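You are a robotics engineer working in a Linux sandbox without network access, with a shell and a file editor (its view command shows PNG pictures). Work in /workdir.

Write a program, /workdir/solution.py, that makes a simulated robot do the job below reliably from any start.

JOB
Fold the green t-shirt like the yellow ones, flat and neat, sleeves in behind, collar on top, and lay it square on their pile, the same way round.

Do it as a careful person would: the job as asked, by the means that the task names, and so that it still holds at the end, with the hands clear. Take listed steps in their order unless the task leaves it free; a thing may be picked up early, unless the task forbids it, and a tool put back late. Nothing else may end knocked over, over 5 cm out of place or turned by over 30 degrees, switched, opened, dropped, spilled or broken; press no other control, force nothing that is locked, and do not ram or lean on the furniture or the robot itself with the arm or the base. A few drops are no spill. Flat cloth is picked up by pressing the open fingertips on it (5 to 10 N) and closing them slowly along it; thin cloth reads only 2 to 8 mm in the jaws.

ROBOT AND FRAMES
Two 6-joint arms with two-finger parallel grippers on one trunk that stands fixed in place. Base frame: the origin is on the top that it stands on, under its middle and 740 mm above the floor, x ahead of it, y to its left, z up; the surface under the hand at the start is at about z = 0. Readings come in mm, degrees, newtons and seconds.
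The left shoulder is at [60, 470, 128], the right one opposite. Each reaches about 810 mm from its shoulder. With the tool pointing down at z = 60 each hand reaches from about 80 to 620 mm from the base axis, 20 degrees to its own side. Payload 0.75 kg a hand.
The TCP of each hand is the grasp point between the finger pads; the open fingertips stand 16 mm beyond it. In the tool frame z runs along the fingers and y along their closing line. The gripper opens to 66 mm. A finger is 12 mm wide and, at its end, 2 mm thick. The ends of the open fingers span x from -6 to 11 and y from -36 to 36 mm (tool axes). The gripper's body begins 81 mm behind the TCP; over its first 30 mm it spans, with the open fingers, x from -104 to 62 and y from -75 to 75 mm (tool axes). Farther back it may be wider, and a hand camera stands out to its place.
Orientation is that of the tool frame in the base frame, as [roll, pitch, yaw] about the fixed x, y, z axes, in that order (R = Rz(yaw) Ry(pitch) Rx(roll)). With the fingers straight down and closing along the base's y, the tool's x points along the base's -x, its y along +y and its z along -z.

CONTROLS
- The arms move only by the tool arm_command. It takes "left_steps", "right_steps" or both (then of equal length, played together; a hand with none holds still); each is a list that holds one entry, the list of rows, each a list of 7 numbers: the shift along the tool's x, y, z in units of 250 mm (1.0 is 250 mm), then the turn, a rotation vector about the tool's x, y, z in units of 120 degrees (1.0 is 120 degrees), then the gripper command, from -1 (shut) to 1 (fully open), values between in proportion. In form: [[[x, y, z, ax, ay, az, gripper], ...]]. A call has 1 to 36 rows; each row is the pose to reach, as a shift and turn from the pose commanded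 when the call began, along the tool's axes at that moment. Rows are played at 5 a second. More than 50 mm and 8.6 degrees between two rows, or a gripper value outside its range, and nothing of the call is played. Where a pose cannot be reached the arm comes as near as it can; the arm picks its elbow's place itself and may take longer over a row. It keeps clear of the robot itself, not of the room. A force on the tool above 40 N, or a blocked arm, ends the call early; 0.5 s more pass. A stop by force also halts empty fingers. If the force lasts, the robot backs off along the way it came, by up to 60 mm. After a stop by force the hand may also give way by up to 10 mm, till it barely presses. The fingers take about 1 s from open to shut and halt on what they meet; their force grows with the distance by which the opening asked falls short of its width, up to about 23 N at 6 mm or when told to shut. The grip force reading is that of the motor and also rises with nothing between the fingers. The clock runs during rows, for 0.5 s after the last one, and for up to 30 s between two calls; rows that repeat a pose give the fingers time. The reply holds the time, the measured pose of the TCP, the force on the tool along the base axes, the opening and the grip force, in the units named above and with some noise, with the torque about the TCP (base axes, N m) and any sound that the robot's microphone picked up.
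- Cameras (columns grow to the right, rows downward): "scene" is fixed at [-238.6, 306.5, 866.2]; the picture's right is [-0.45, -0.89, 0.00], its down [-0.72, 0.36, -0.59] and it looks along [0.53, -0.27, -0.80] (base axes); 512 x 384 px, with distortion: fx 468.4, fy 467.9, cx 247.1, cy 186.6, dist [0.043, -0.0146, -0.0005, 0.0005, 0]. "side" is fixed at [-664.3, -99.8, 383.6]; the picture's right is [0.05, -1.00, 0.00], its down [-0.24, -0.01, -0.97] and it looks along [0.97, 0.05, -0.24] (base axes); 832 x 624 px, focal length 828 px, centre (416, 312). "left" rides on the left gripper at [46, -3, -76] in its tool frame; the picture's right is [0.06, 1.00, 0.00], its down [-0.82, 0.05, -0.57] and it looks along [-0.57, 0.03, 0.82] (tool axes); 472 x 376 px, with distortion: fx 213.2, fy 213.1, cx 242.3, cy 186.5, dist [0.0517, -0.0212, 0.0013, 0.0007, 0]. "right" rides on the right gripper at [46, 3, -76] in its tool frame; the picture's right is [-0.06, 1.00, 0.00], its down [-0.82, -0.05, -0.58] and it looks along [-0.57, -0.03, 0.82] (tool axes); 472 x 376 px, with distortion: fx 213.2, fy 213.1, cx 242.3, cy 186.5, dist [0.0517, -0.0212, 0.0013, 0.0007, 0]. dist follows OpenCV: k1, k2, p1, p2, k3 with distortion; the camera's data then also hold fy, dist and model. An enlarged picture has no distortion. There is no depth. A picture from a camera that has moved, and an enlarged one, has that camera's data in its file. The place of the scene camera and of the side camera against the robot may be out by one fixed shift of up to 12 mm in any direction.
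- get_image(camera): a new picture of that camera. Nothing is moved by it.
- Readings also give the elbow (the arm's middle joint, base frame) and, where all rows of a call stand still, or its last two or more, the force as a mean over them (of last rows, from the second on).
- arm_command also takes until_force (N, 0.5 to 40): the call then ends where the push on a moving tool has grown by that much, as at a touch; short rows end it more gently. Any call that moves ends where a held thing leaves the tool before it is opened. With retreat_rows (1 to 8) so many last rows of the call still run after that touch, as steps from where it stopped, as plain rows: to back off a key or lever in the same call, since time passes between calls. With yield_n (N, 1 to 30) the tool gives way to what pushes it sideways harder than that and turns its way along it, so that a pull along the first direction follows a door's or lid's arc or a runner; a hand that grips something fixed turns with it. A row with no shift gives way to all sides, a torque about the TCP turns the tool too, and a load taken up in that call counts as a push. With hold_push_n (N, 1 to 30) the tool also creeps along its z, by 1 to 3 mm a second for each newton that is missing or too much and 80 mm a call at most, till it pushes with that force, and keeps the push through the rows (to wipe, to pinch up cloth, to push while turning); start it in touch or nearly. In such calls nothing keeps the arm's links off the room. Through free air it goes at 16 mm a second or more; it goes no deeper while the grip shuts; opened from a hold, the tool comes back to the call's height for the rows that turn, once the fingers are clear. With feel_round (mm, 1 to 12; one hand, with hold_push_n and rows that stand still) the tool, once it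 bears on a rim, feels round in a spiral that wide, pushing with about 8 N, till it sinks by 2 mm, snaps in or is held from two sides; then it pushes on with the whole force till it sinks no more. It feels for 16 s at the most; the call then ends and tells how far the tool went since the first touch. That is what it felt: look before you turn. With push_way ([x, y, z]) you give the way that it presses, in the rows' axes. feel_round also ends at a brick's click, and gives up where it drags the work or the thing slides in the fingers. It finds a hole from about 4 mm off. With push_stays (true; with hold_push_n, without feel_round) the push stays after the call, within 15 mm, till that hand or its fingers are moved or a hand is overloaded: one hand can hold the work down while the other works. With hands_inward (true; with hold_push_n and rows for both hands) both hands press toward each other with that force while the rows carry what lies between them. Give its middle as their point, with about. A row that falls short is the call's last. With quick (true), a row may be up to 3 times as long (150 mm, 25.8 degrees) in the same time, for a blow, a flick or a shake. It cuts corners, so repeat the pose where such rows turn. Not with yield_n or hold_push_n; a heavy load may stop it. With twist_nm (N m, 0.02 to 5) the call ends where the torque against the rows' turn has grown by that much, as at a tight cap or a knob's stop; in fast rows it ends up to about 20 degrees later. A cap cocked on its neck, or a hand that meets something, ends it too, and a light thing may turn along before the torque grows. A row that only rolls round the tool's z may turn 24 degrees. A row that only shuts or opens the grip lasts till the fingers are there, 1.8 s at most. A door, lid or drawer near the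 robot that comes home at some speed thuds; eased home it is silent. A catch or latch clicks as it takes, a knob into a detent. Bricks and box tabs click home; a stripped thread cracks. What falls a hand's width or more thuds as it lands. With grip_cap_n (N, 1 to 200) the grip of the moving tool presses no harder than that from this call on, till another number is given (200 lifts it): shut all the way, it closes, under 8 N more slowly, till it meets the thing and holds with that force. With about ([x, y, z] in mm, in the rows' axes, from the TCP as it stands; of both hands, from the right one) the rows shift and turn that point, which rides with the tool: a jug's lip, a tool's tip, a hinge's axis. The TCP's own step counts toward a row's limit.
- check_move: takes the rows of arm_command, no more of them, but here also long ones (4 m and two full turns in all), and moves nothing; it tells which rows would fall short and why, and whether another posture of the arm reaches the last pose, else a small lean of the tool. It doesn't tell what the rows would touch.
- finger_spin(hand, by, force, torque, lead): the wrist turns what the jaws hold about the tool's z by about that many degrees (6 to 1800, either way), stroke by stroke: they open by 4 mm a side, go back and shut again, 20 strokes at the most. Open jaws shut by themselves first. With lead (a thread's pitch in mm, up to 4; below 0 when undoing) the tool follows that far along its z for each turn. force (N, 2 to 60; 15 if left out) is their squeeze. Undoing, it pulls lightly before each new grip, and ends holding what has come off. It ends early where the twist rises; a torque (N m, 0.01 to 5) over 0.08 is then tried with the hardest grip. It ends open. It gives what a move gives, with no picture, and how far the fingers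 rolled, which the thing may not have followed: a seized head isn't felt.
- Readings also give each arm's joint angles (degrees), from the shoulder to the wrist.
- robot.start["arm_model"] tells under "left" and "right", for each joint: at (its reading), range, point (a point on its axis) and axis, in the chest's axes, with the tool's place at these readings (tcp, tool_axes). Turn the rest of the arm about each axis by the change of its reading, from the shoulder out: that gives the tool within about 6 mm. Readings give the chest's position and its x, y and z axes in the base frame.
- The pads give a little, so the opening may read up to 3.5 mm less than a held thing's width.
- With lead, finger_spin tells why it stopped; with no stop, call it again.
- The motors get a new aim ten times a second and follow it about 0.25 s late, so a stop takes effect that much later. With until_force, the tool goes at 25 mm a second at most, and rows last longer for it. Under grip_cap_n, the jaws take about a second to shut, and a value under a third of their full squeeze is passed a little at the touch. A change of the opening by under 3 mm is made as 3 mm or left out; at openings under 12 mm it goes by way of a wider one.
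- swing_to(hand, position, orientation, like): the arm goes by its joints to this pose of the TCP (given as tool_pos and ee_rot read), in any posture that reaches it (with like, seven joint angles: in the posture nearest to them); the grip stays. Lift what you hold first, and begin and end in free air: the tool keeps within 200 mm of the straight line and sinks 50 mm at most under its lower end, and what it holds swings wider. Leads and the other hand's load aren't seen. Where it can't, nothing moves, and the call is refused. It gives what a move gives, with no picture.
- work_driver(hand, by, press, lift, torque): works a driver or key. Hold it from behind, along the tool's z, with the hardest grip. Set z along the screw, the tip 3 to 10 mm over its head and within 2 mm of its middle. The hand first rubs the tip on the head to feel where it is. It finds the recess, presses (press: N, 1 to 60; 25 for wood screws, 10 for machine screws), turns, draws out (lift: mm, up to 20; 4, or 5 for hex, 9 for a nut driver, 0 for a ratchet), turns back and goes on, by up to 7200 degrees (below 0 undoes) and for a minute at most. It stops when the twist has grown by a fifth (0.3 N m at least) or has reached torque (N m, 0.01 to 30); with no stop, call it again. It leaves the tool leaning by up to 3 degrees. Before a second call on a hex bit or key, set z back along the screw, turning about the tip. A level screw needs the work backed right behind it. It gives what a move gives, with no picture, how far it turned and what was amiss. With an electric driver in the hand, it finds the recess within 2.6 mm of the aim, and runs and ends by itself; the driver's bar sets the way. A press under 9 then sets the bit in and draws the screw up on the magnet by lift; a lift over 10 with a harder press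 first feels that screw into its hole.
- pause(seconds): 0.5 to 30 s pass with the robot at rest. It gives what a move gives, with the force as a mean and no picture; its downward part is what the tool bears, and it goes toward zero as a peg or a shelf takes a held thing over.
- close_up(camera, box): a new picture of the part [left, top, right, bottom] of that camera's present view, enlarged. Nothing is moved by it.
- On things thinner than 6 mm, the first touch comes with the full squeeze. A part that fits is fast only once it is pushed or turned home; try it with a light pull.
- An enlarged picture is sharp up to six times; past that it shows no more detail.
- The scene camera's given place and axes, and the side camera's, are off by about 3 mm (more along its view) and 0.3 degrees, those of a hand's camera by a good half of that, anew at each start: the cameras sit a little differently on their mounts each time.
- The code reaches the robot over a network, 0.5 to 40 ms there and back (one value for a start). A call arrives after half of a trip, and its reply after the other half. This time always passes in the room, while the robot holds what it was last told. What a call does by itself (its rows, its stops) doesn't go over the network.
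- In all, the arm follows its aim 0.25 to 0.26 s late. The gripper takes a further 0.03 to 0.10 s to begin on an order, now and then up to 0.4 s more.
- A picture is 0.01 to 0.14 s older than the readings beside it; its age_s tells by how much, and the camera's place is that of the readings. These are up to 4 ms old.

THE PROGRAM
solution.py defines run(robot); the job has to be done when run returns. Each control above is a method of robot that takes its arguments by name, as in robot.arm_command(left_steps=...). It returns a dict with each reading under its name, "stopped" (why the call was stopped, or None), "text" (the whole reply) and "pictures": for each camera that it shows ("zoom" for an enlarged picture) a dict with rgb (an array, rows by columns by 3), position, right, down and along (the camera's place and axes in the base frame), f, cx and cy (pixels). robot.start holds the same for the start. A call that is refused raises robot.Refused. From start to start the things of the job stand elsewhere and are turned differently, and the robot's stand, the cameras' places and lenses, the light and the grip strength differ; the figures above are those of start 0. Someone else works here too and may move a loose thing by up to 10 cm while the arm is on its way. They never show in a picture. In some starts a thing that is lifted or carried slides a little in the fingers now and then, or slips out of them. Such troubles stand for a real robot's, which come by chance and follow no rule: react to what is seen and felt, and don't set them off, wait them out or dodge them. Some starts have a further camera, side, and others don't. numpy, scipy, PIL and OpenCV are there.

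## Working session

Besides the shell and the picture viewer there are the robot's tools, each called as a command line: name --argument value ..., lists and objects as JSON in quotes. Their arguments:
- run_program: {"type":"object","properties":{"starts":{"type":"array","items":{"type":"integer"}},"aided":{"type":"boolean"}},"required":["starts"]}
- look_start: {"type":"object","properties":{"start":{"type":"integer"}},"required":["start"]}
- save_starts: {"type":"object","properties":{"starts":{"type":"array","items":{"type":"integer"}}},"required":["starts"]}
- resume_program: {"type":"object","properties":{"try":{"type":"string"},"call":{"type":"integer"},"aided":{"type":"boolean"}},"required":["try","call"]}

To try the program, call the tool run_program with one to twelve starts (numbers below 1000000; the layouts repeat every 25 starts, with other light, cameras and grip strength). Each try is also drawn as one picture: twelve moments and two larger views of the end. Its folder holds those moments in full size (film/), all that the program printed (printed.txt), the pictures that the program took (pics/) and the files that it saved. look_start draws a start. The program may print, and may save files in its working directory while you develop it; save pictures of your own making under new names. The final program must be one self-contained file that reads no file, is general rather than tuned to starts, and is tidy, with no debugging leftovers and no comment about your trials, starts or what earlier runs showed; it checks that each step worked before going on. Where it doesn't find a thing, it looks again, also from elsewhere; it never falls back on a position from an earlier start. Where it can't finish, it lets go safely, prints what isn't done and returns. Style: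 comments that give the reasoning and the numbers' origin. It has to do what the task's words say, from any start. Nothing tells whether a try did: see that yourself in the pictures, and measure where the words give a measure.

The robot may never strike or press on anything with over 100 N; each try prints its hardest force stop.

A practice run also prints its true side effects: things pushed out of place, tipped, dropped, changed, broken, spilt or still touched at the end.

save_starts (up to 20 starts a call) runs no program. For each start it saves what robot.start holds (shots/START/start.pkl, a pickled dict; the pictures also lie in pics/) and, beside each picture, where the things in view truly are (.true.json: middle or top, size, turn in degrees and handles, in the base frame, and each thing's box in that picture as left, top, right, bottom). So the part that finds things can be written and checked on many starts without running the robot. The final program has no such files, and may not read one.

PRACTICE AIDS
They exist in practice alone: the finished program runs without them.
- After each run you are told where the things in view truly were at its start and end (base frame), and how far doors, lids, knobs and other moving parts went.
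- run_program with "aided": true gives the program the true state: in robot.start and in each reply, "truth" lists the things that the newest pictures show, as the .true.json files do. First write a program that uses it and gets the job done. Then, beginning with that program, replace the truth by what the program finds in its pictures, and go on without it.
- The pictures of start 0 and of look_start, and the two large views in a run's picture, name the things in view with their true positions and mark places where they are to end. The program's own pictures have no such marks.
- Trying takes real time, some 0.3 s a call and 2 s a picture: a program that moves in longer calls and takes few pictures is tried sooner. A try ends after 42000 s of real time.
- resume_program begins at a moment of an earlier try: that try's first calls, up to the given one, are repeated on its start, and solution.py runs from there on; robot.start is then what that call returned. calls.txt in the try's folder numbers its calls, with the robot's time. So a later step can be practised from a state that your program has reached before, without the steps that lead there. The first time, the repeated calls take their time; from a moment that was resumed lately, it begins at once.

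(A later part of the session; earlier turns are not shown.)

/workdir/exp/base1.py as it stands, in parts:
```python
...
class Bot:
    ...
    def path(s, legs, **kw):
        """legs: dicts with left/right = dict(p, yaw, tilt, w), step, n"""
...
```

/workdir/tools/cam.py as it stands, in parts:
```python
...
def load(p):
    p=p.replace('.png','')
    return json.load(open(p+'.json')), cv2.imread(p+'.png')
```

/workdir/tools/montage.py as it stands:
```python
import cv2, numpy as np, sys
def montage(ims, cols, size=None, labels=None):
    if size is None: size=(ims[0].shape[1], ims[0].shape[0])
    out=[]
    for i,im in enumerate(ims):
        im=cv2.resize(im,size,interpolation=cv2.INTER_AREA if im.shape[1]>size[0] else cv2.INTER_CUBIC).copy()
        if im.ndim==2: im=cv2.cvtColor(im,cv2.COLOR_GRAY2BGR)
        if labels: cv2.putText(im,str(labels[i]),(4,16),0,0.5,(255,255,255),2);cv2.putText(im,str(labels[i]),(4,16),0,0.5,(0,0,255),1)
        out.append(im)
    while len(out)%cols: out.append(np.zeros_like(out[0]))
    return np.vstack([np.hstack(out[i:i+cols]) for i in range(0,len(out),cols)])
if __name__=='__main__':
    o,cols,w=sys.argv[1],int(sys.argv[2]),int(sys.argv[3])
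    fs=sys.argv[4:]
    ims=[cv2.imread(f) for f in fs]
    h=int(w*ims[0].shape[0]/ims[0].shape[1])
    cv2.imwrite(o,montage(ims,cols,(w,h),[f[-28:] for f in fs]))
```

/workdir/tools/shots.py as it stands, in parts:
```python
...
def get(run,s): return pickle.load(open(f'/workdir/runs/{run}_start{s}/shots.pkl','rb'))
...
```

```bash
cd /workdir; cat > tools/ba.py <<'E'
import sys,pickle; sys.path.insert(0,'/workdir/tools')
import numpy as np
from scipy.spatial.transform import Rotation as Rot
from scipy.optimize import least_squares
np.set_printoptions(precision=1,suppress=True,linewidth=220)
SH = {'left': np.array([60., 470., 128.]), 'right': np.array([60., -470., 128.])}
def joints(h,l):
    q=np.array(l[h+'_joint angles'])[[0,1,3,4,5,6]].copy()
    if h=='left': q[[0,3,5]]*=-1
    az,up,bend=np.radians([q[0],q[1]+11.3,q[2]-11.3])
    Z=Rot.from_euler('z',az); ay=Z.apply([0,1,0])
    el=SH[h]+(Z*Rot.from_euler('y',up)).apply([0,0,305.9])
    F=Z*Rot.from_euler('y',up+bend); wr=el+F.apply([0,0,300])
    G=F*Rot.from_euler('z',q[3],degrees=True); T=Rot.from_euler('xyz',l[h+'_ee_rot'],degrees=True)
    ax=np.array([[0,0,1],ay,ay,F.apply([0,0,1]),G.apply([0,1,0]),T.apply([0,0,1])])
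    pt=np.array([SH[h],SH[h],el,wr,wr,wr])
    tcp=np.array(l[h+'_tool_pos'])
    ms=[(1.0,(SH[h]+el)/2,1),(0.6,(el+wr)/2,2),(0.9,wr+T.apply([0,0,80]),4)]
    tq=np.array([sum(np.cross(c-pt[j],[0,0,-9.81*m])@ax[j] for m,c,k in ms if k>=j or (k==4 and j<=5))/1000 for j in range(6)])
    return ax,pt,tq,T,tcp
def run(s,model,verbose=True):
    V,M=pickle.load(open(f'/tmp/m{s}.pkl','rb'))
    I,J,K=M[:,:3].astype(int).T; A,B=M[:,3:6],M[:,6:9]
    C=np.array([p['position'] for c,p,l in V],float)
    info=[joints(c,l) if c in SH else None for c,p,l in V]
    # linear map from parameters to (rotvec, shift) of each view
    cols=[];names=[];sig=[]
    def add(name,f,sg):
        cols.append(np.array([f(i) for i in range(len(V))])); names.append(name); sig.append(sg)
    z6=np.zeros(6); E=np.eye(3)
    def tw(ax,pt,i): return np.r_[np.radians(1)*ax,np.radians(1)*np.cross(ax,C[i]-pt)]
    for c in('scene','side'):
        for k in range(3):
            add(c+'r',lambda i: np.r_[np.radians(1)*E[k],0,0,0] if V[i][0]==c else z6,0.25)
            add(c+'t',lambda i: np.r_[0,0,0,E[k]] if V[i][0]==c else z6,2.5)
    for k in range(3): add('fix',lambda i: np.r_[0,0,0,E[k]] if V[i][0] not in SH else z6,5)
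    for h in SH:
        for k in range(3): add(h[0]+'R',lambda i: tw(info[i][3].apply(E[k]),C[i],i) if V[i][0]==h else z6,4 if 'T' in model else 0.2)
        for k in range(3): add(h[0]+'T',lambda i: np.r_[0,0,0,info[i][3].apply(E[k])] if V[i][0]==h else z6,10 if 'T' in model else 1.5)
        if 'J' in model:
            for k in range(6): add(h[0]+'J',lambda i: tw(info[i][0][k],info[i][1][k],i) if V[i][0]==h else z6,3)
        if 'G' in model:
            for k in (1,2,3,4): add(h[0]+'G',lambda i: tw(info[i][0][k],info[i][1][k],i)*info[i][2][k] if V[i][0]==h else z6,1 if k<3 else 4)
    if 'F' in model:
        for v in range(len(V)-2):
            for k in range(3):
                add('fr',lambda i: np.r_[np.radians(1)*E[k],0,0,0] if i==v else z6,1.)
                add('ft',lambda i: np.r_[0,0,0,E[k]] if i==v else z6,3)
    L=np.stack(cols,-1); sig=np.array(sig); names=np.array(names)
    xw0={0:590,1:700,2:700,5:660,8:690,19:710}[s]
    def res(x):
        d=L@x[:-1]; R=Rot.from_rotvec(d[:,:3]).as_matrix(); c=C+d[:,3:]
        a=np.einsum('nij,nj->ni',R[I],A); b=np.einsum('nij,nj->ni',R[J],B); ca,cb=c[I],c[J]
        # wall: transfer
        pa=ca+a*((x[-1]-ca[:,0])/np.maximum(a[:,0],.05))[:,None]; pb=cb+b*((x[-1]-cb[:,0])/np.maximum(b[:,0],.05))[:,None]
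        dist=np.linalg.norm(pa-ca,axis=1)+np.linalg.norm(pb-cb,axis=1)
        rw=(pa-pb)[:,1:]/dist[:,None]*2*213*np.minimum(a[:,0],b[:,0]).clip(.3,1)[:,None]
        t=cb-ca; n=np.cross(a,b); e=(t*n).sum(1)/np.sqrt((np.cross(t,a)**2).sum(1)+(np.cross(t,b)**2).sum(1)+1)*213
        return np.where(K[:,None]==0,rw,np.c_[e,0*e])
    x=np.r_[np.zeros(len(sig)),xw0]
    for sc in (20,10,5,3,2,1.5,1,1,1):
        for it in range(2):
            r=res(x); w=1/(1+(r**2).sum(1)/sc**2)**1
            Jm=np.stack([(res(x+np.eye(len(x))[k]*1e-3)-r).ravel()/1e-3 for k in range(len(x))],1)
            W=np.repeat(w,2)**2/max(sc,1.5)**2; P=np.r_[1/sig**2,1e-6]
            H=Jm.T@(Jm*W[:,None])+np.diag(P)
            x=x-np.linalg.solve(H,Jm.T@(W*r.ravel())+P*np.r_[x[:-1],0])
    r=np.linalg.norm(res(x),axis=1)
    print(s,model,'xw %.0f'%x[-1],'wall<1: %d/%d <2: %d  med %.2f'%((r[K==0]<1).sum(),(K==0).sum(),(r[K==0]<2).sum(),np.median(r[K==0])),'table<1: %d/%d'%((r[K==1]<1).sum(),(K==1).sum()))
    if verbose:
        for n in dict.fromkeys(names):
            if n[0]!='f' or n=='fix': print('    ',n,x[:-1][names==n],end='')
        print()
    return V,L@x[:-1],info,C
if __name__=='__main__':
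    for s in (0,1,2,5,8,19):
        for m in ('T','J','JG','TJG'): run(s,m)
E
time python3 tools/ba.py
```

```text
0 T xw 595 wall<1: 71/400 <2: 148  med 3.18 table<1: 408/1471
     scener [ 0.1  0.  -0. ]     scenet [-0.   0.4 -0.2]     sider [-0.1 -0.  -0.1]     sidet [ 0.2 -0.8  0.1]     fix [ 0.9 -1.5 -0.5]     lR [ 1.  -0.4 -0.6]     lT [6.  8.1 3.2]     rR [ 4.  -0.2 -4.7]     rT [-2.1 16.4 -4.2]
0 J xw 599 wall<1: 119/400 <2: 201  med 1.96 table<1: 690/1471
     scener [0.1 0.1 0.1]     scenet [-0.4  0.9 -0.3]     sider [-0.1  0.1 -0.1]     sidet [ 0.1 -0.5 -0.4]     fix [-1.2  1.3 -2.7]     lR [-0.1 -0.1 -0. ]     lT [-0.3  1.3 -0.3]     lJ [ 0.6  0.1 -0.1 -0.6  2.1 -2.2]     rR [-0.  -0.1 -0. ]     rT [-0.6  0.3 -0.1]     rJ [ 1.2 -0.1  0.2 -2.6 -0.3 -6.6]
0 JG xw 599 wall<1: 120/400 <2: 202  med 1.94 table<1: 698/1471
     scener [0.1 0.1 0.2]     scenet [-0.4  0.9 -0.2]     sider [-0.1  0.1 -0.1]     sidet [ 0.  -0.5 -0.3]     fix [-1.4  1.8 -2.2]     lR [-0.1 -0.1 -0. ]     lT [-0.4  1.3 -0.2]     lJ [ 0.7 -0.3 -1.4 -0.6  2.3 -2.1]     lG [ 0.   0.4 -1.2 -0.5]     rR [-0. -0. -0.]     rT [-0.7  0.3  0.1]     rJ [ 1.2 -0.3 -0.  -2.6 -0.3 -6.7]     rG [0.  0.1 0.6 0.2]
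0 TJG xw 600 wall<1: 115/400 <2: 203  med 1.95 table<1: 704/1471
     scener [0.1 0.  0.2]     scenet [-0.2  1.  -0.1]     sider [-0.1  0.1 -0.1]     sidet [-0.  -0.5 -0.2]     fix [-1.   1.9 -1.2]     lR [-0.1 -0.1 -1.4]     lT [-0.7  1.4 -5.5]     lJ [ 0.7  0.  -1.3 -0.6  2.2 -0.7]     lG [ 0.   0.3 -1.2 -1. ]     rR [ 0.1  0.3 -4.3]     rT [-3.1 -2.1  1.2]     rJ [ 1.1 -1.  -0.2 -2.6 -0.3 -2.4]     rG [0.  0.2 0.5 0.7]
1 T xw 705 wall<1: 97/373 <2: 200  med 1.78 table<1: 563/1728
     scener [ 0.   0.  -0.3]     scenet [-1.  -0.  -0.1]     sider [ 0.1 -0.2 -0. ]     sidet [ 1.6 -0.2 -0.8]     fix [ 2.2 -0.9 -3.6]     lR [ 0.5 -0.6  2.4]     lT [8.8 4.2 4.9]     rR [ 4.7 -1.4  3. ]     rT [-1.2  5.4  7.8]
1 J xw 699 wall<1: 209/373 <2: 255  med 0.73 table<1: 922/1728
     scener [-0.1  0.1 -0. ]     scenet [-0.5 -0.2 -0.3]     sider [ 0.1 -0.   0.2]     sidet [-0.1  0.2 -0.4]     fix [-2.5 -0.1 -2.7]     lR [ 0.1 -0.   0. ]     lT [ 2.7  0.1 -1.2]     lJ [ 0.7  0.1 -0.3 -1.2  1.4  1.9]     rR [-0.2 -0.  -0. ]     rT [0.6 1.1 0.5]     rJ [ 2.1  0.6 -0.1 -4.9 -0.9  2.7]
1 JG xw 698 wall<1: 211/373 <2: 258  med 0.64 table<1: 923/1728
     scener [-0.   0.1 -0. ]     scenet [-0.6 -0.1 -0.1]     sider [ 0.1 -0.   0.2]     sidet [-0.2  0.2 -0.3]     fix [-3.5  0.6 -1.4]     lR [0.1 0.1 0. ]     lT [ 2.1  0.1 -0.5]     lJ [ 0.6 -0.7 -1.5 -1.2  1.7  1.8]     lG [ 0.1  0.4 -1.2  0.2]     rR [-0.1  0.  -0. ]     rT [0.6 1.1 0.4]     rJ [ 2.1 -0.1  0.1 -4.9 -0.8  2.7]     rG [ 0.   0.  -0.5 -0. ]
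1 TJG xw 696 wall<1: 212/373 <2: 257  med 0.66 table<1: 933/1728
     scener [-0.   0.1 -0.1]     scenet [-0.6 -0.  -0. ]     sider [0.1 0.  0.1]     sidet [-0.4  0.2 -0.1]     fix [-4.   0.9 -0.5]     lR [ 0.2 -0.2  1.1]     lT [ 4.5  1.7 -4.2]     lJ [ 0.5 -0.5 -0.7 -1.1  1.5  0.7]     lG [ 0.   0.2 -0.9 -0.4]     rR [-0.1 -0.2  1.6]     rT [2.5 4.2 4.5]     rJ [ 2.2  0.1 -0.4 -4.9 -0.5  1.2]     rG [-0.   0.  -0.4 -0. ]
2 T xw 706 wall<1: 106/349 <2: 201  med 1.72 table<1: 828/2270
     scener [ 0.2 -0.1 -0.1]     scenet [-0.1  0.5  1. ]     sider [0.2 0.1 0.1]     sidet [ 0.2  0.9 -0.9]     fix [0.4 5.8 0.4]     lR [-0.4 -1.3 -2.2]     lT [11.2 -4.4  3.7]     rR [ 1.2 -1.2 -2.6]     rT [ 3.7  8.3 -1.4]
2 J xw 706 wall<1: 262/349 <2: 284  med 0.46 table<1: 1316/2270
     scener [ 0.1 -0.2 -0.1]     scenet [0.6 0.2 0.7]     sider [ 0.2  0.1 -0.1]     sidet [-0.1  0.  -0.9]     fix [ 2.1  1.  -1.2]     lR [-0.  -0.1 -0. ]     lT [ 0.2  0.7 -0.1]     lJ [ 0.4  0.  -0.2 -1.5 -0.9 -2.3]     rR [-0.2 -0.1 -0. ]     rT [-0.2  1.5 -0.1]     rJ [ 0.4  0.1 -0.1 -1.8 -0.5 -3.2]
2 JG xw 706 wall<1: 262/349 <2: 284  med 0.44 table<1: 1324/2270
     scener [ 0.1 -0.2 -0.1]     scenet [0.5 0.2 0.8]     sider [ 0.2  0.1 -0.1]     sidet [-0.   0.1 -0.9]     fix [ 1.8  1.2 -0.4]     lR [-0. -0. -0.]     lT [-0.1  0.8 -0.1]     lJ [ 0.4 -0.6 -0.2 -1.4 -0.9 -2.3]     lG [ 0.   0.1  0.2 -0.2]     rR [-0.1 -0.1 -0. ]     rT [-0.4  1.7  0.1]     rJ [ 0.5 -0.  -0.8 -1.8 -0.4 -3.2]     rG [ 0.   0.1 -0.  -0.1]
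2 TJG xw 706 wall<1: 265/349 <2: 284  med 0.44 table<1: 1324/2270
     scener [ 0.1 -0.2 -0.1]     scenet [0.5 0.2 0.8]     sider [ 0.2  0.1 -0.1]     sidet [-0.   0.1 -0.9]     fix [ 1.7  1.1 -0.3]     lR [ 0.1  0.  -1.5]     lT [-0.5  0.3 -1. ]     lJ [ 0.3 -0.7  0.1 -1.4 -1.  -0.9]     lG [ 0.1  0.   0.2 -0.2]     rR [-0.1 -0.3 -2.1]     rT [0.6 0.6 0.7]     rJ [ 0.5  0.2 -1.  -1.8 -0.3 -1.1]     rG [-0.   0.1  0.  -0.1]
5 T xw 650 wall<1: 153/325 <2: 213  med 1.08 table<1: 653/1502
     scener [0.1 0.1 0.2]     scenet [-1.3  0.9 -0.4]     sider [ 0.1 -0.1 -0. ]     sidet [0.3 0.2 0.4]     fix [-4.1  4.4 -0.1]     lR [-0.4 -0.3  0.1]     lT [ 1.3 -0.6 -8.9]     rR [ 0.3  1.  -2.9]     rT [-3.9 -1.4 -1. ]
5 J xw 654 wall<1: 203/325 <2: 231  med 0.66 table<1: 743/1502
     scener [-0.1  0.1 -0. ]     scenet [-0.9 -0.5 -0.2]     sider [ 0.1  0.  -0.1]     sidet [-0.2  0.2 -0.1]     fix [-4.3 -1.5 -1.5]     lR [-0.1  0.  -0. ]     lT [-0.4  0.1  0.3]     lJ [-0.3  0.2 -0.6  0.  -0.7  0.2]     rR [ 0.1  0.  -0. ]     rT [-0.4 -0.8 -0.2]     rJ [-0.3  0.8 -1.1 -0.8  2.1 -3. ]
5 JG xw 654 wall<1: 201/325 <2: 233  med 0.66 table<1: 747/1502
     scener [-0.1  0.1  0. ]     scenet [-0.8 -0.5 -0.2]     sider [ 0.1  0.  -0.1]     sidet [-0.2  0.2 -0.2]     fix [-3.8 -1.2 -1.3]     lR [-0.  0. -0.]     lT [-0.3  0.3 -0.1]     lJ [-0.3 -0.  -0.4  0.1 -0.7  0.2]     lG [ 0.  -0.   0.2 -0.4]     rR [ 0.1 -0.  -0. ]     rT [-0.2 -0.7 -0.1]     rJ [-0.3  1.6 -2.  -0.8  2.3 -3. ]     rG [-0.1  0.1 -0.2  0.1]
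5 TJG xw 655 wall<1: 200/325 <2: 230  med 0.64 table<1: 744/1502
     scener [-0.1  0.1  0. ]     scenet [-0.6 -0.5 -0.1]     sider [ 0.1  0.  -0.1]     sidet [-0.1  0.2 -0.2]     fix [-3.  -1.2 -1. ]     lR [0.  0.2 0.1]     lT [-1.6  0.8 -0.9]     lJ [-0.2 -0.2 -0.3  0.1 -0.8  0.1]     lG [ 0.  -0.   0.2 -0.4]     rR [ 0.1  0.1 -1.8]     rT [-1.2 -3.2 -1.9]     rJ [-0.3  1.5 -1.9 -0.8  2.1 -1.2]     rG [-0.1  0.1 -0.2  0.1]
8 T xw 700 wall<1: 188/580 <2: 293  med 1.95 table<1: 1005/2343
     scener [-0.3 -0.1 -0.1]     scenet [ 1.1 -0.8 -0.7]     sider [-0.1  0.2 -0.2]     sidet [-0.6 -0.5 -0.9]     fix [ 2.  -5.3 -6.4]     lR [0.7 0.5 2.7]     lT [-4.4  6.1  6.7]     rR [-0.8 -0.4 -3. ]     rT [ 4.2 -8.3 -3.7]
8 J xw 698 wall<1: 258/580 <2: 314  med 1.33 table<1: 1228/2343
     scener [-0.  -0.1 -0.1]     scenet [ 0.2 -0.1 -0.3]     sider [0.1 0.1 0.1]     sidet [-0.2  0.2 -0.6]     fix [ 0.1  0.4 -3.7]     lR [ 0.  -0.1  0. ]     lT [-0.1  0.2 -0.2]     lJ [ 0.2 -0.2 -0.   0.3  1.8  2.4]     rR [ 0.  -0.1 -0. ]     rT [ 2.  -0.7 -0.9]     rJ [ 0.2 -1.   0.5  1.  -0.6 -2.8]
8 JG xw 698 wall<1: 259/580 <2: 313  med 1.40 table<1: 1223/2343
     scener [-0.1 -0.1 -0. ]     scenet [ 0.2 -0.2 -0.2]     sider [0.1 0.1 0.1]     sidet [-0.2  0.3 -0.6]     fix [ 0.1  0.2 -3.2]     lR [ 0.  -0.1  0. ]     lT [-0.2  0.2 -0.1]     lJ [ 0.3 -0.6  0.6  0.3  1.7  2.4]     lG [ 0.  -0.1  0.1  0.3]     rR [ 0.1  0.  -0. ]     rT [ 1.1 -0.7 -0.2]     rJ [ 0.2 -1.6 -0.3  1.  -0.5 -2.9]     rG [ 0.1  0.2 -0.4  0.1]
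8 TJG xw 698 wall<1: 260/580 <2: 313  med 1.36 table<1: 1225/2343
     scener [-0.  -0.1 -0. ]     scenet [ 0.2 -0.2 -0.1]     sider [0.  0.1 0.1]     sidet [-0.2  0.3 -0.6]     fix [ 0.1  0.3 -2.5]     lR [ 0.  -0.1  1.4]     lT [ 0.3  1.7 -1.2]     lJ [ 0.3 -0.5  0.6  0.3  1.7  1. ]     lG [ 0.  -0.1  0.2  0.1]     rR [ 0.1 -0.2 -1.8]     rT [ 3.  -2.1 -2.2]     rJ [ 0.2 -1.1 -0.5  1.  -0.4 -1.1]     rG [ 0.   0.2 -0.3 -0.4]
19 T xw 683 wall<1: 45/409 <2: 104  med 3.34 table<1: 707/1759
     scener [-0.4 -0.2 -0. ]     scenet [ 0.9 -2.2  0.1]     sider [-0.1 -0.   0.1]     sidet [0.1 0.3 0. ]     fix [ 4.  -7.3  0.4]     lR [0.6 1.2 1. ]     lT [-5.7  7.6  7.9]     rR [-0.4  1.6 -0.6]     rT [-7.6 -2.3  6.1]
19 J xw 693 wall<1: 207/409 <2: 258  med 0.99 table<1: 1111/1759
     scener [-0.2  0.1  0.1]     scenet [-0.9 -0.8  0.4]     sider [0.1 0.  0.1]     sidet [-0.   0.9 -0.3]     fix [-3.6  0.4  0.7]     lR [-0.1 -0.1  0. ]     lT [-0.3 -0.1  0.4]     lJ [-0.  -0.4 -0.2  0.8  3.2  0.4]     rR [-0.  -0.1 -0. ]     rT [1.1 0.1 0.2]     rJ [-0.4 -0.3 -0.7  1.   3.1 -1. ]
19 JG xw 692 wall<1: 214/409 <2: 257  med 0.87 table<1: 1112/1759
     scener [-0.2  0.1  0.1]     scenet [-1.  -0.8  0.4]     sider [ 0.1 -0.   0.1]     sidet [-0.   0.9 -0.2]     fix [-3.9  0.4  1. ]     lR [-0.1 -0.1  0. ]     lT [-0.3 -0.2 -0.3]     lJ [-0.1 -0.6 -0.5  0.8  3.3  0.4]     lG [ 0.   0.1 -0.2 -0.5]     rR [-0.  -0.1 -0. ]     rT [0.8 0.1 0.2]     rJ [-0.4 -1.2  1.1  1.   2.7 -0.9]     rG [ 0.1 -0.3 -0.2  0.3]
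19 TJG xw 692 wall<1: 216/409 <2: 258  med 0.88 table<1: 1120/1759
     scener [-0.2  0.1  0.1]     scenet [-0.9 -0.8  0.4]     sider [ 0.1 -0.   0.1]     sidet [-0.1  0.9 -0.1]     fix [-4.   0.4  1.3]     lR [-0.1 -0.2  0.2]     lT [ 0.3 -0.2 -0.6]     lJ [-0.1 -0.4 -0.8  0.9  3.4  0.2]     lG [ 0.   0.1 -0.1 -0.7]     rR [-0.  -0.6 -0.8]     rT [ 4.  -0.6  1.7]     rJ [-0.3 -0.3  0.3  1.   3.2 -0.2]     rG [-0.  -0.3 -0.3  0.2]
real	0m19.562s
user	0m38.169s
sys	0m0.092s
```

```bash
cd /workdir
python3 - <<'E'
import json,glob,numpy as np
for s in range(25):
    T={}
    for f in glob.glob(f'shots/{s}/pics/*.true.json'):
        d=json.load(open(f)); d=d if isinstance(d,list) else d.get('things',d)
        for t in d:
            T[(t['name'],)+tuple(np.round(t.get('middle',t.get('centre',t.get('top',[0,0,0]))))[2:3])]=t
    if s==0:
        for t in T.values(): print(t)
    print(s,[(k[0][:8],[round(v) for v in t.get('middle',t.get('centre'))[:2]],t.get('yaw',t.get('turn'))) for k,t in sorted(T.items())])
E
cat tools/shots.py; cat exp/layouts.py
```

```text
{'name': 'green t-shirt', 'centre': [41.0, 243.0, 22.0], 'corners': [[73.0, 136.0, 15.0], [135.0, 260.0, 17.0], [-5.0, 344.0, 11.0], [-67.0, 172.0, 5.0]], 'top_z': 65.0, 'own_corners': [[71.0, 196.0, 3.0], [35.0, 246.0, 2.0], [98.0, 284.0, 1.0], [-67.0, 184.0, 2.0]], 'lies_open': 0.22, 'neck': [0.0, 284.0, 2.0]}
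{'name': 'shallow washing basket', 'centre': [400.0, 520.0, 35.0], 'size': [310.0, 240.0, 70.0], 'yaw': -90.0, 'tilt': 0, 'foot_top_z': [0.0, 70.0], 'box': [246, 90, 445, 224]}
{'name': 'folded yellow t-shirt', 'centre': [108.0, -197.0, 31.0], 'size': [189.0, 229.0, 21.0], 'yaw': -91.0, 'tilt': 0, 'foot_top_z': [21.0, 42.0]}
{'name': 'folded yellow t-shirt', 'centre': [106.0, -195.0, 10.0], 'size': [189.0, 229.0, 21.0], 'yaw': -94.0, 'tilt': 0, 'foot_top_z': [-2.0, 22.0]}
0 [('folded y', [106, -195], -94.0), ('folded y', [108, -197], -91.0), ('green t-', [41, 243], None), ('shallow ', [400, 520], -90.0)]
1 [('folded y', [128, -239], -63.0), ('green t-', [191, 145], None), ('shallow ', [500, 470], -90.0)]
2 [('folded y', [182, -240], -102.0), ('folded y', [184, -238], -99.0), ('green t-', [202, 30], None), ('shallow ', [500, 370], -90.0)]
3 [('folded y', [60, -239], -103.0), ('green t-', [2, 219], None), ('shallow ', [400, 520], -90.0)]
4 [('green t-', [171, 125], None), ('shallow ', [450, 420], -90.0)]
5 [('folded y', [75, -231], -70.0), ('folded y', [78, -233], -68.0), ('green t-', [165, 165], None), ('shallow ', [450, 420], -90.0)]
6 [('folded y', [108, -213], -70.0), ('folded y', [111, -215], -67.0), ('green t-', [141, 182], None), ('shallow ', [500, 470], -90.0)]
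7 [('folded y', [103, -247], -110.0), ('folded y', [105, -251], -107.0), ('green t-', [94, 193], None), ('shallow ', [450, 520], -90.0)]
8 [('folded y', [143, -179], -102.0), ('folded y', [144, -177], -99.0), ('green t-', [147, 140], None), ('shallow ', [500, 470], -90.0)]
9 [('folded y', [164, -239], -97.0), ('folded y', [166, -239], -94.0), ('green t-', [164, 206], None), ('shallow ', [450, 520], -90.0)]
10 [('folded y', [197, -128], -84.0), ('folded y', [197, -137], -81.0), ('green t-', [134, 182], None), ('shallow ', [500, 470], -90.0)]
11 [('folded y', [152, -184], -75.0), ('folded y', [153, -191], -72.0), ('green t-', [219, 147], None), ('shallow ', [500, 420], -90.0)]
12 [('folded y', [177, -199], -108.0), ('folded y', [179, -202], -105.0), ('green t-', [195, 180], None), ('shallow ', [500, 470], -90.0)]
13 [('folded y', [195, -219], -77.0), ('folded y', [196, -228], -75.0), ('green t-', [221, 47], None), ('shallow ', [500, 370], -90.0)]
14 [('folded y', [204, -198], -93.0), ('folded y', [205, -200], -90.0), ('green t-', [124, 218], None), ('shallow ', [500, 470], -90.0)]
15 [('folded y', [99, -220], -94.0), ('folded y', [101, -222], -91.0), ('green t-', [143, 202], None), ('shallow ', [500, 470], -90.0)]
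16 [('folded y', [132, -231], -111.0), ('folded y', [134, -237], -109.0), ('green t-', [200, 2], None), ('shallow ', [500, 370], -90.0)]
17 [('folded y', [94, -188], -73.0), ('green t-', [164, 207], None), ('shallow ', [450, 520], -90.0)]
18 [('folded y', [204, -260], -99.0), ('folded y', [206, -258], -96.0), ('green t-', [205, 216], None), ('shallow ', [500, 470], -90.0)]
19 [('folded y', [217, -241], -90.0), ('folded y', [217, -245], -87.0), ('green t-', [215, 237], None), ('shallow ', [500, 520], -90.0)]
20 [('folded y', [146, -205], -64.0), ('folded y', [150, -204], -62.0), ('green t-', [178, 128], None), ('shallow ', [450, 420], -90.0)]
21 [('folded y', [114, -191], -91.0), ('folded y', [116, -195], -88.0), ('green t-', [83, 192], None), ('shallow ', [450, 470], -90.0)]
22 [('folded y', [201, -216], -68.0), ('folded y', [204, -217], -66.0), ('green t-', [197, 183], None), ('shallow ', [500, 470], -90.0)]
23 [('folded y', [105, -219], -110.0), ('folded y', [106, -224], -107.0), ('green t-', [124, 139], None), ('shallow ', [400, 420], -90.0)]
24 [('folded y', [227, -154], -69.0), ('folded y', [230, -156], -67.0), ('green t-', [212, 155], None), ('shallow ', [500, 470], -90.0)]
import sys,pickle,cv2,glob; sys.path.insert(0,'/workdir/tools')
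from montage import montage
def get(run,s): return pickle.load(open(f'/workdir/runs/{run}_start{s}/shots.pkl','rb'))
if __name__=='__main__':
    run,starts,sel,cols,w=sys.argv[1],sys.argv[2].split(','),sys.argv[3].split(','),int(sys.argv[4]),int(sys.argv[5])
    ims=[];lab=[]
    for s in starts:
        S=get(run,s)
        for q in sel:
            tag,cam=q.split(':')[:2]; k=int((q.split(':')+[0])[2])
            m=[x for x in S if x[0]==tag and x[1]==cam]
            if len(m)>k: ims.append(m[k][2]['rgb'][...,::-1]); lab.append(f'{s} {q}')
    cv2.imwrite('/workdir/view/a.png',montage(ims,cols,(w,int(w*.77)),lab))
LAYOUTS = {(41, 243): (0, (400, 520)), (191, 145): (1, (500, 470)), (202, 30): (2, (500, 370)), (2, 219): (3, (400, 520)), (171, 125): (4, (450, 420)), (165, 165): (5, (450, 420)), (141, 182): (6, (500, 470)), (94, 193): (7, (450, 520)), (147, 140): (8, (500, 470)), (164, 206): (9, (450, 520)), (134, 182): (10, (500, 470)), (219, 147): (11, (500, 420)), (195, 180): (12, (500, 470)), (221, 47): (13, (500, 370)), (124, 218): (14, (500, 470)), (143, 202): (15, (500, 470)), (200, 2): (16, (500, 370)), (164, 207): (17, (450, 520)), (205, 216): (18, (500, 470)), (215, 237): (19, (500, 520)), (178, 128): (20, (450, 420)), (83, 192): (21, (450, 470)), (197, 183): (22, (500, 470)), (124, 139): (23, (400, 420)), (212, 155): (24, (500, 470))}
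```

```bash
cd /workdir; for s in 25 12 5 8 15 14 22 23 9 18 19; do echo "== $s"; head -1 runs/006_start$s/log.txt; grep -E "^LOOK (laid|stretched)" runs/006_start$s/log.txt; done
```

```text
== 25
0 ('sleeve', 66, 8, 1)
LOOK stretched ([[369, 63, 341], [368, 116, 253], [320, 51, 134], [288, 2, 480]], [365.0, 44.0, 257.0], 0.1, 494.0)
LOOK laid1 ([[485, -108, 1], [469, -40, 1], [424, -83, 1], [476, -215, 13]], [470.0, -115.0, 1.0], 0.18, 91.0)
== 12
12 ('direct', 66, 8, 3)
LOOK stretched ([[329, 64, 362], [289, 91, 264], [300, 15, 157], [275, -36, 509]], [341.0, -4.0, 279.0], 0.1, 517.0)
LOOK laid1 ([[246, 69, 4], [239, 61, 1], [248, 5, 1], [259, -124, 17]], [296.0, -38.0, 8.0], 0.21, 94.0)
== 5
5 ('hem', 44, 8, 3)
LOOK stretched ([[421, 140, 31], [354, 161, 2], [344, 47, 3], [327, 209, 370]], [363.0, 162.0, 120.0], 0.17, 377.0)
LOOK laid1 ([[368, 169, 5], [353, 159, 2], [344, 48, 2], [464, 167, 2]], [276.0, 134.0, 45.0], 0.2, 69.0)
== 8
8 ('sleeve', 44, 8, 1)
LOOK stretched ([[302, 376, 156], [246, 392, 81], [362, 303, 8], [379, 344, 104]], [329.0, 308.0, 42.0], 0.14, 306.0)
LOOK laid1 ([[342, 306, 34], [275, 311, 2], [331, 273, 2], [410, 286, 1]], [312.0, 237.0, 7.0], 0.18, 78.0)
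== 15
15 ('direct', 44, 8, 3)
LOOK stretched ([[344, 298, 35], [320, 329, 9], [337, 190, 8], [331, 229, 378]], [322.0, 206.0, 142.0], 0.14, 391.0)
LOOK laid1 ([[302, 264, 23], [311, 322, 9], [354, 183, 9], [561, 227, 5]], [333.0, 190.0, 7.0], 0.28, 63.0)
== 14
14 ('hem', 44, 11, 2)
LOOK stretched ([[309, 371, 151], [260, 400, 81], [364, 287, 1], [376, 358, 119]], [348.0, 290.0, 24.0], 0.14, 303.0)
LOOK laid1 ([[345, 318, 2], [270, 353, 2], [321, 241, 1], [432, 309, 1]], [341.0, 226.0, 2.0], 0.19, 136.0)
== 22
22 ('sleeve', 66, 11, 2)
LOOK stretched ([[303, -95, 264], [331, -301, 375], [300, -164, 111], [328, 219, 375]], [315.0, 70.0, 181.0], 0.2, 389.0)
LOOK laid1 ([[451, -117, 6], [546, -305, 2], [310, -152, 26], [621, 90, 8]], [377.0, 69.0, 2.0], 0.65, 34.0)
LOOK stretched2 ([[392, -203, 33], [409, -193, 187], [336, -255, 478], [260, -188, 44]], [362.0, -254.0, 263.0], 0.1, 478.0)
LOOK laid2 ([[295, -189, 43], [333, -219, 6], [580, -266, 20], [160, -179, 43]], [369.0, -271.0, 33.0], 0.35, 86.0)
== 23
23 ('direct', 44, 5, 2)
LOOK stretched ([[315, 337, 211], [254, 356, 129], [333, 257, 16], [365, 227, 173]], [307.0, 282.0, 92.0], 0.11, 359.0)
LOOK laid1 ([[303, 272, 60], [224, 306, 17], [161, 204, 3], [346, 264, 1]], [253.0, 227.0, 1.0], 0.2, 84.0)
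== 9
9 ('hem', 30, 8, 2)
LOOK stretched ([[355, -4, 301], [343, 8, 127], [344, 115, 74], [322, -41, 277]], [345.0, -10.0, 154.0], 0.13, 462.0)
LOOK laid1 ([[524, -176, 5], [486, -153, 2], [494, -46, 1], [429, -229, 1]], [483.0, -175.0, 2.0], 0.18, 110.0)
== 18
18 ('sleeve', 30, 8, 2)
LOOK stretched ([[324, 356, 135], [264, 371, 55], [277, 230, 1], [430, 302, 61]], [374.0, 279.0, 11.0], 0.17, 295.0)
== 19
19 ('direct', 66, 5, 5)
LOOK stretched ([[326, 363, 172], [305, 412, 106], [351, 273, 1], [380, 280, 302]], [352.0, 315.0, 86.0], 0.13, 315.0)
LOOK laid1 ([[350, 268, 5], [347, 341, 2], [239, 309, 1], [413, 116, 3]], [291.0, 292.0, 2.0], 0.24, 85.0)
```

```bash
cd /workdir; python3 tools/shots.py 006 22 stretched:side,stretched:scene,laid1:scene,laid1:left,laid1:right,laid1:side 3 620; cat runs/006_start22/log.txt | cut -c1-170 | head -90
```

```text
22 ('sleeve', 66, 11, 2)
t=5.0 rows 21 dt 5.0 real 13 
    l cmd [ 95. 163. 180.] at [96.7, 166.6, 178.2] F [0.3, 6.5, -1.1] w 66.0 0.0 tilt 0 yaw -169
    r cmd [ 380. -330.  250.] at [378.6, -332.1, 250.9] F [-6.9, -1.8, -4.8] w 66.0 0.0 tilt 0 yaw 50
t=7.2 rows 8 dt 2.2 real 56 
    l cmd [ 95. 163.  11.] at [97.7, 160.8, 19.7] F [-1.3, 3.4, 20.9] w 66.0 0.0 tilt 0 yaw -169
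LOOK pressed ([[211, 129, 2], [192, 188, 2], [264, 205, 1], [79, 159, 1]], [171.0, 234.0, 2.0], 0.22, 64.0)
t=13.8 rows 2 dt 6.6 real 442 
    l cmd [ 95. 163.  11.] at [97.2, 160.4, 16.2] F [-0.2, -1.1, 11.0] w 4.9 5.2 tilt 0 yaw -169
LOOK closed ([[212, 126, 3], [193, 188, 2], [264, 205, 1], [84, 154, 0]], [171.0, 233.0, 2.0], 0.21, 63.0)
t=19.6 rows 26 dt 5.8 real 219 
    l cmd [370.   0. 600.] at [366.9, -4.2, 598.1] F [-4.9, 7.5, -6.8] w 2.9 29.0 tilt 100 yaw -57
LOOK hang ([[344, -1, 260], [400, -18, 107], [318, -22, 129], [371, -18, 617]], [403.0, -82.0, 358.0], 0.14, 617.0)
hang dists [358.4 510.8 490.9   0. ]
t=22.4 rows 11 dt 2.8 real 78 
    l cmd [380. 270. 330.] at [383.2, 264.1, 324.9] F [5.0, -4.0, 3.5] w 2.6 28.9 tilt 30 yaw -45
    r cmd [380. -60. 180.] at [379.3, -64.9, 177.2] F [-7.4, -8.8, -4.6] w 66.0 0.0 tilt 0 yaw 90
LOOK tail ([[362, 143, 5], [401, -2, 2], [295, 7, 2], [393, 249, 316]], [418.0, 143.0, 86.0], 0.26, 323.0)
t=24.9 rows 9 dt 2.5 real 74 
    r cmd [401.  16.  11.] at [404.4, 15.5, 18.9] F [4.4, 7.4, 12.5] w 65.8 0.0 tilt 0 yaw 90
LOOK pressed ([[362, 142, 5], [402, 0, 2], [295, 7, 2], [393, 249, 316]], [419.0, 142.0, 87.0], 0.26, 323.0)
t=27.6 rows 2 dt 2.7 real 99 
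    r cmd [401.  16.  11.] at [408.2, 13.6, 19.8] F [-7.0, -11.9, 6.4] w 4.2 29.6 tilt 0 yaw 90
LOOK closed ([[362, 142, 5], [407, 9, 2], [295, 7, 2], [393, 250, 315]], [412.0, 135.0, 89.0], 0.25, 323.0)
t=30.8 rows 12 dt 3.2 real 90 
    l cmd [330. 155. 400.] at [329.0, 155.3, 401.1] F [-5.6, 8.2, -11.0] w 2.6 29.2 tilt 12 yaw -90
    r cmd [ 330. -216.  400.] at [333.9, -207.4, 387.6] F [0.1, 1.0, -3.6] w 4.2 29.0 tilt 6 yaw 90
t=31.6 rows 1 dt 0.8 real 17 
    l cmd [330. 175. 400.] at [333.8, 164.6, 389.9] F [7.1, -10.6, 8.5] w 2.6 28.9 tilt 10 yaw -90
    r cmd [ 330. -236.  400.] at [333.0, -227.4, 392.8] F [6.7, 6.2, 9.4] w 4.2 29.2 tilt 6 yaw 90
stretch 410.82384439256555 lag 18.8
t=32.3 rows 1 dt 0.7 real 14 
    l cmd [330. 185. 400.] at [333.7, 176.2, 390.4] F [7.6, -9.5, 10.1] w 2.6 28.3 tilt 10 yaw -90
    r cmd [ 330. -246.  400.] at [331.5, -237.2, 392.5] F [6.5, 6.8, 9.0] w 4.2 28.3 tilt 6 yaw 90
stretch 430.82384439256555 lag 17.4
t=33.0 rows 1 dt 0.7 real 17 
    l cmd [330. 195. 400.] at [334.2, 185.1, 390.1] F [4.9, -6.1, 4.3] w 2.6 29.0 tilt 8 yaw -90
    r cmd [ 330. -256.  400.] at [333.0, -248.2, 392.3] F [1.3, 2.3, -2.9] w 4.2 29.7 tilt 4 yaw 90
stretch 450.82384439256555 lag 17.5
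t=33.8 rows 1 dt 0.8 real 18 
    l cmd [330. 205. 400.] at [333.4, 196.1, 390.9] F [8.3, -9.5, 11.3] w 2.6 28.6 tilt 8 yaw -90
    r cmd [ 330. -266.  400.] at [332.1, -259.2, 393.2] F [7.0, 7.7, 8.7] w 4.2 29.1 tilt 4 yaw 90
stretch 470.82384439256555 lag 15.5
t=34.5 rows 1 dt 0.7 real 18 
    l cmd [330. 215. 400.] at [333.3, 205.5, 390.6] F [4.9, -6.4, 5.1] w 2.6 28.9 tilt 6 yaw -90
    r cmd [ 330. -276.  400.] at [332.5, -268.8, 393.8] F [7.4, 7.8, 8.1] w 4.2 29.4 tilt 4 yaw 90
stretch 490.82384439256555 lag 16.5
t=35.2 rows 1 dt 0.7 real 19 
    l cmd [330. 225. 400.] at [332.4, 215.2, 390.8] F [7.2, -10.6, 10.2] w 2.6 29.2 tilt 6 yaw -90
    r cmd [ 330. -286.  400.] at [332.2, -277.7, 392.9] F [6.6, 8.7, 8.6] w 4.2 28.6 tilt 4 yaw 90
stretch 510.82384439256555 lag 17.9
t=36.0 rows 1 dt 0.8 real 21 
    l cmd [330. 235. 400.] at [332.1, 223.8, 391.3] F [7.8, -12.6, 9.4] w 2.6 29.8 tilt 6 yaw -90
    r cmd [ 330. -296.  400.] at [332.2, -286.7, 393.1] F [7.3, 9.2, 7.5] w 3.9 28.9 tilt 4 yaw 90
stretch 530.8238443925655 lag 20.3
t=36.8 rows 1 dt 0.8 real 21 
    l cmd [330. 245. 400.] at [331.9, 233.1, 391.4] F [7.4, -13.2, 8.5] w 2.6 29.0 tilt 6 yaw -90
    r cmd [ 330. -306.  400.] at [331.2, -295.7, 393.1] F [6.5, 9.6, 6.9] w 3.9 28.7 tilt 4 yaw 90
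stretch 550.8238443925655 lag 22.0
LOOK stretched ([[303, -95, 264], [331, -301, 375], [300, -164, 111], [328, 219, 375]], [315.0, 70.0, 181.0], 0.2, 389.0)
t=41.1 rows 18 dt 4.3 real 97 
    l cmd [560. 231.  30.] at [554.3, 223.8, 31.6] F [-11.2, 2.7, -0.8] w 2.6 29.0 tilt 0 yaw -90
    r cmd [ 560. -292.   30.] at [555.7, -286.5, 32.2] F [-10.4, -0.5, -0.6] w 3.9 28.9 tilt 0 yaw 90
t=43.6 rows 4 dt 2.5 real 40 
    l cmd [560. 241. 150.] at [558.7, 240.4, 124.5] F [-0.2, 0.6, -4.0] w 49.7 0.1 tilt 0 yaw -90
    r cmd [ 560. -302.  150.] at [559.6, -301.0, 128.8] F [-0.7, 0.5, -4.8] w 49.9 0.0 tilt 0 yaw 90
t=45.6 rows 7 dt 2.0 real 5 
    l cmd [330. 150. 330.] at [333.7, 146.0, 313.9] F [-0.7, 0.9, -4.2] w 65.5 0.1 tilt 0 yaw -60
    r cmd [ 380. -230.  330.] at [385.9, -226.2, 314.7] F [0.3, 0.1, -4.2] w 66.0 0.0 tilt 0 yaw 60
LOOK laid1 ([[451, -117, 6], [546, -305, 2], [310, -152, 26], [621, 90, 8]], [377.0, 69.0, 2.0], 0.65, 34.0)
t=49.2 rows 14 dt 3.6 real 7 
    l cmd [609.  76. 150.] at [607.0, 73.9, 152.3] F [-6.9, 4.0, -1.2] w 65.5 0.1 tilt 32 yaw 49
    r cmd [ 326. -145.  150.] at [328.7, -146.2, 153.1] F [0.6, 1.2, 3.8] w 66.0 0.1 tilt 0 yaw 24
t=51.2 rows 7 dt 2.0 real 20 
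    l cmd [609.  76.  11.] at [613.2, 72.6, 28.7] F [5.1, -4.3, 14.7] w 65.0 0.0 tilt 24 yaw 49
    r cmd [ 326. -145.   11.] at [329.9, -143.9, 18.9] F [0.2, -0.2, 10.0] w 65.8 0.1 tilt 0 yaw 24
LOOK pressed ([[451, -117, 6], [546, -305, 2], [310, -150, 24], [626, 86, 8]], [377.0, 69.0, 2.0], 0.65, 35.0)
t=57.8 rows 2 dt 6.6 real 135 
    l cmd [609.  76.  11.] at [610.5, 74.9, 13.7] F [3.2, -2.9, 6.2] w 0.0 23.3 tilt 24 yaw 49
    r cmd [ 326. -145.   11.] at [330.6, -143.6, 18.8] F [0.2, 1.8, 11.2] w 6.5 5.7 tilt 0 yaw 24
LOOK closed ([[450, -117, 6], [544, -313, 2], [315, -165, 30], [642, 70, 6]], [385.0, 54.0, 11.0], 0.61, 35.0)
t=62.6 rows 20 dt 4.8 real 146 
    l cmd [330. 175. 480.] at [327.5, 175.9, 482.7] F [-4.5, 5.5, -11.5] w 0.0 22.7 tilt 32 yaw -90
    r cmd [ 330. -216.  480.] at [326.0, -213.7, 479.7] F [-5.6, -4.7, -12.1] w 6.0 4.6 tilt 28 yaw 90
t=63.3 rows 1 dt 0.7 real 14 
    l cmd [330. 175. 480.] at [327.4, 175.9, 482.8] F [-4.8, 6.2, -11.3] w 0.0 22.3 tilt 32 yaw -90
    r cmd [ 330. -216.  480.] at [326.1, -213.8, 480.0] F [-5.2, -4.0, -13.8] w 6.0 4.4 tilt 28 yaw 90
stretch 390.88593379725194 lag 1.2
t=64.1 rows 1 dt 0.8 real 15 
    l cmd [330. 185. 480.] at [326.3, 183.6, 481.4] F [-5.1, 4.8, -12.4] w 0.0 22.9 tilt 30 yaw -90
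```

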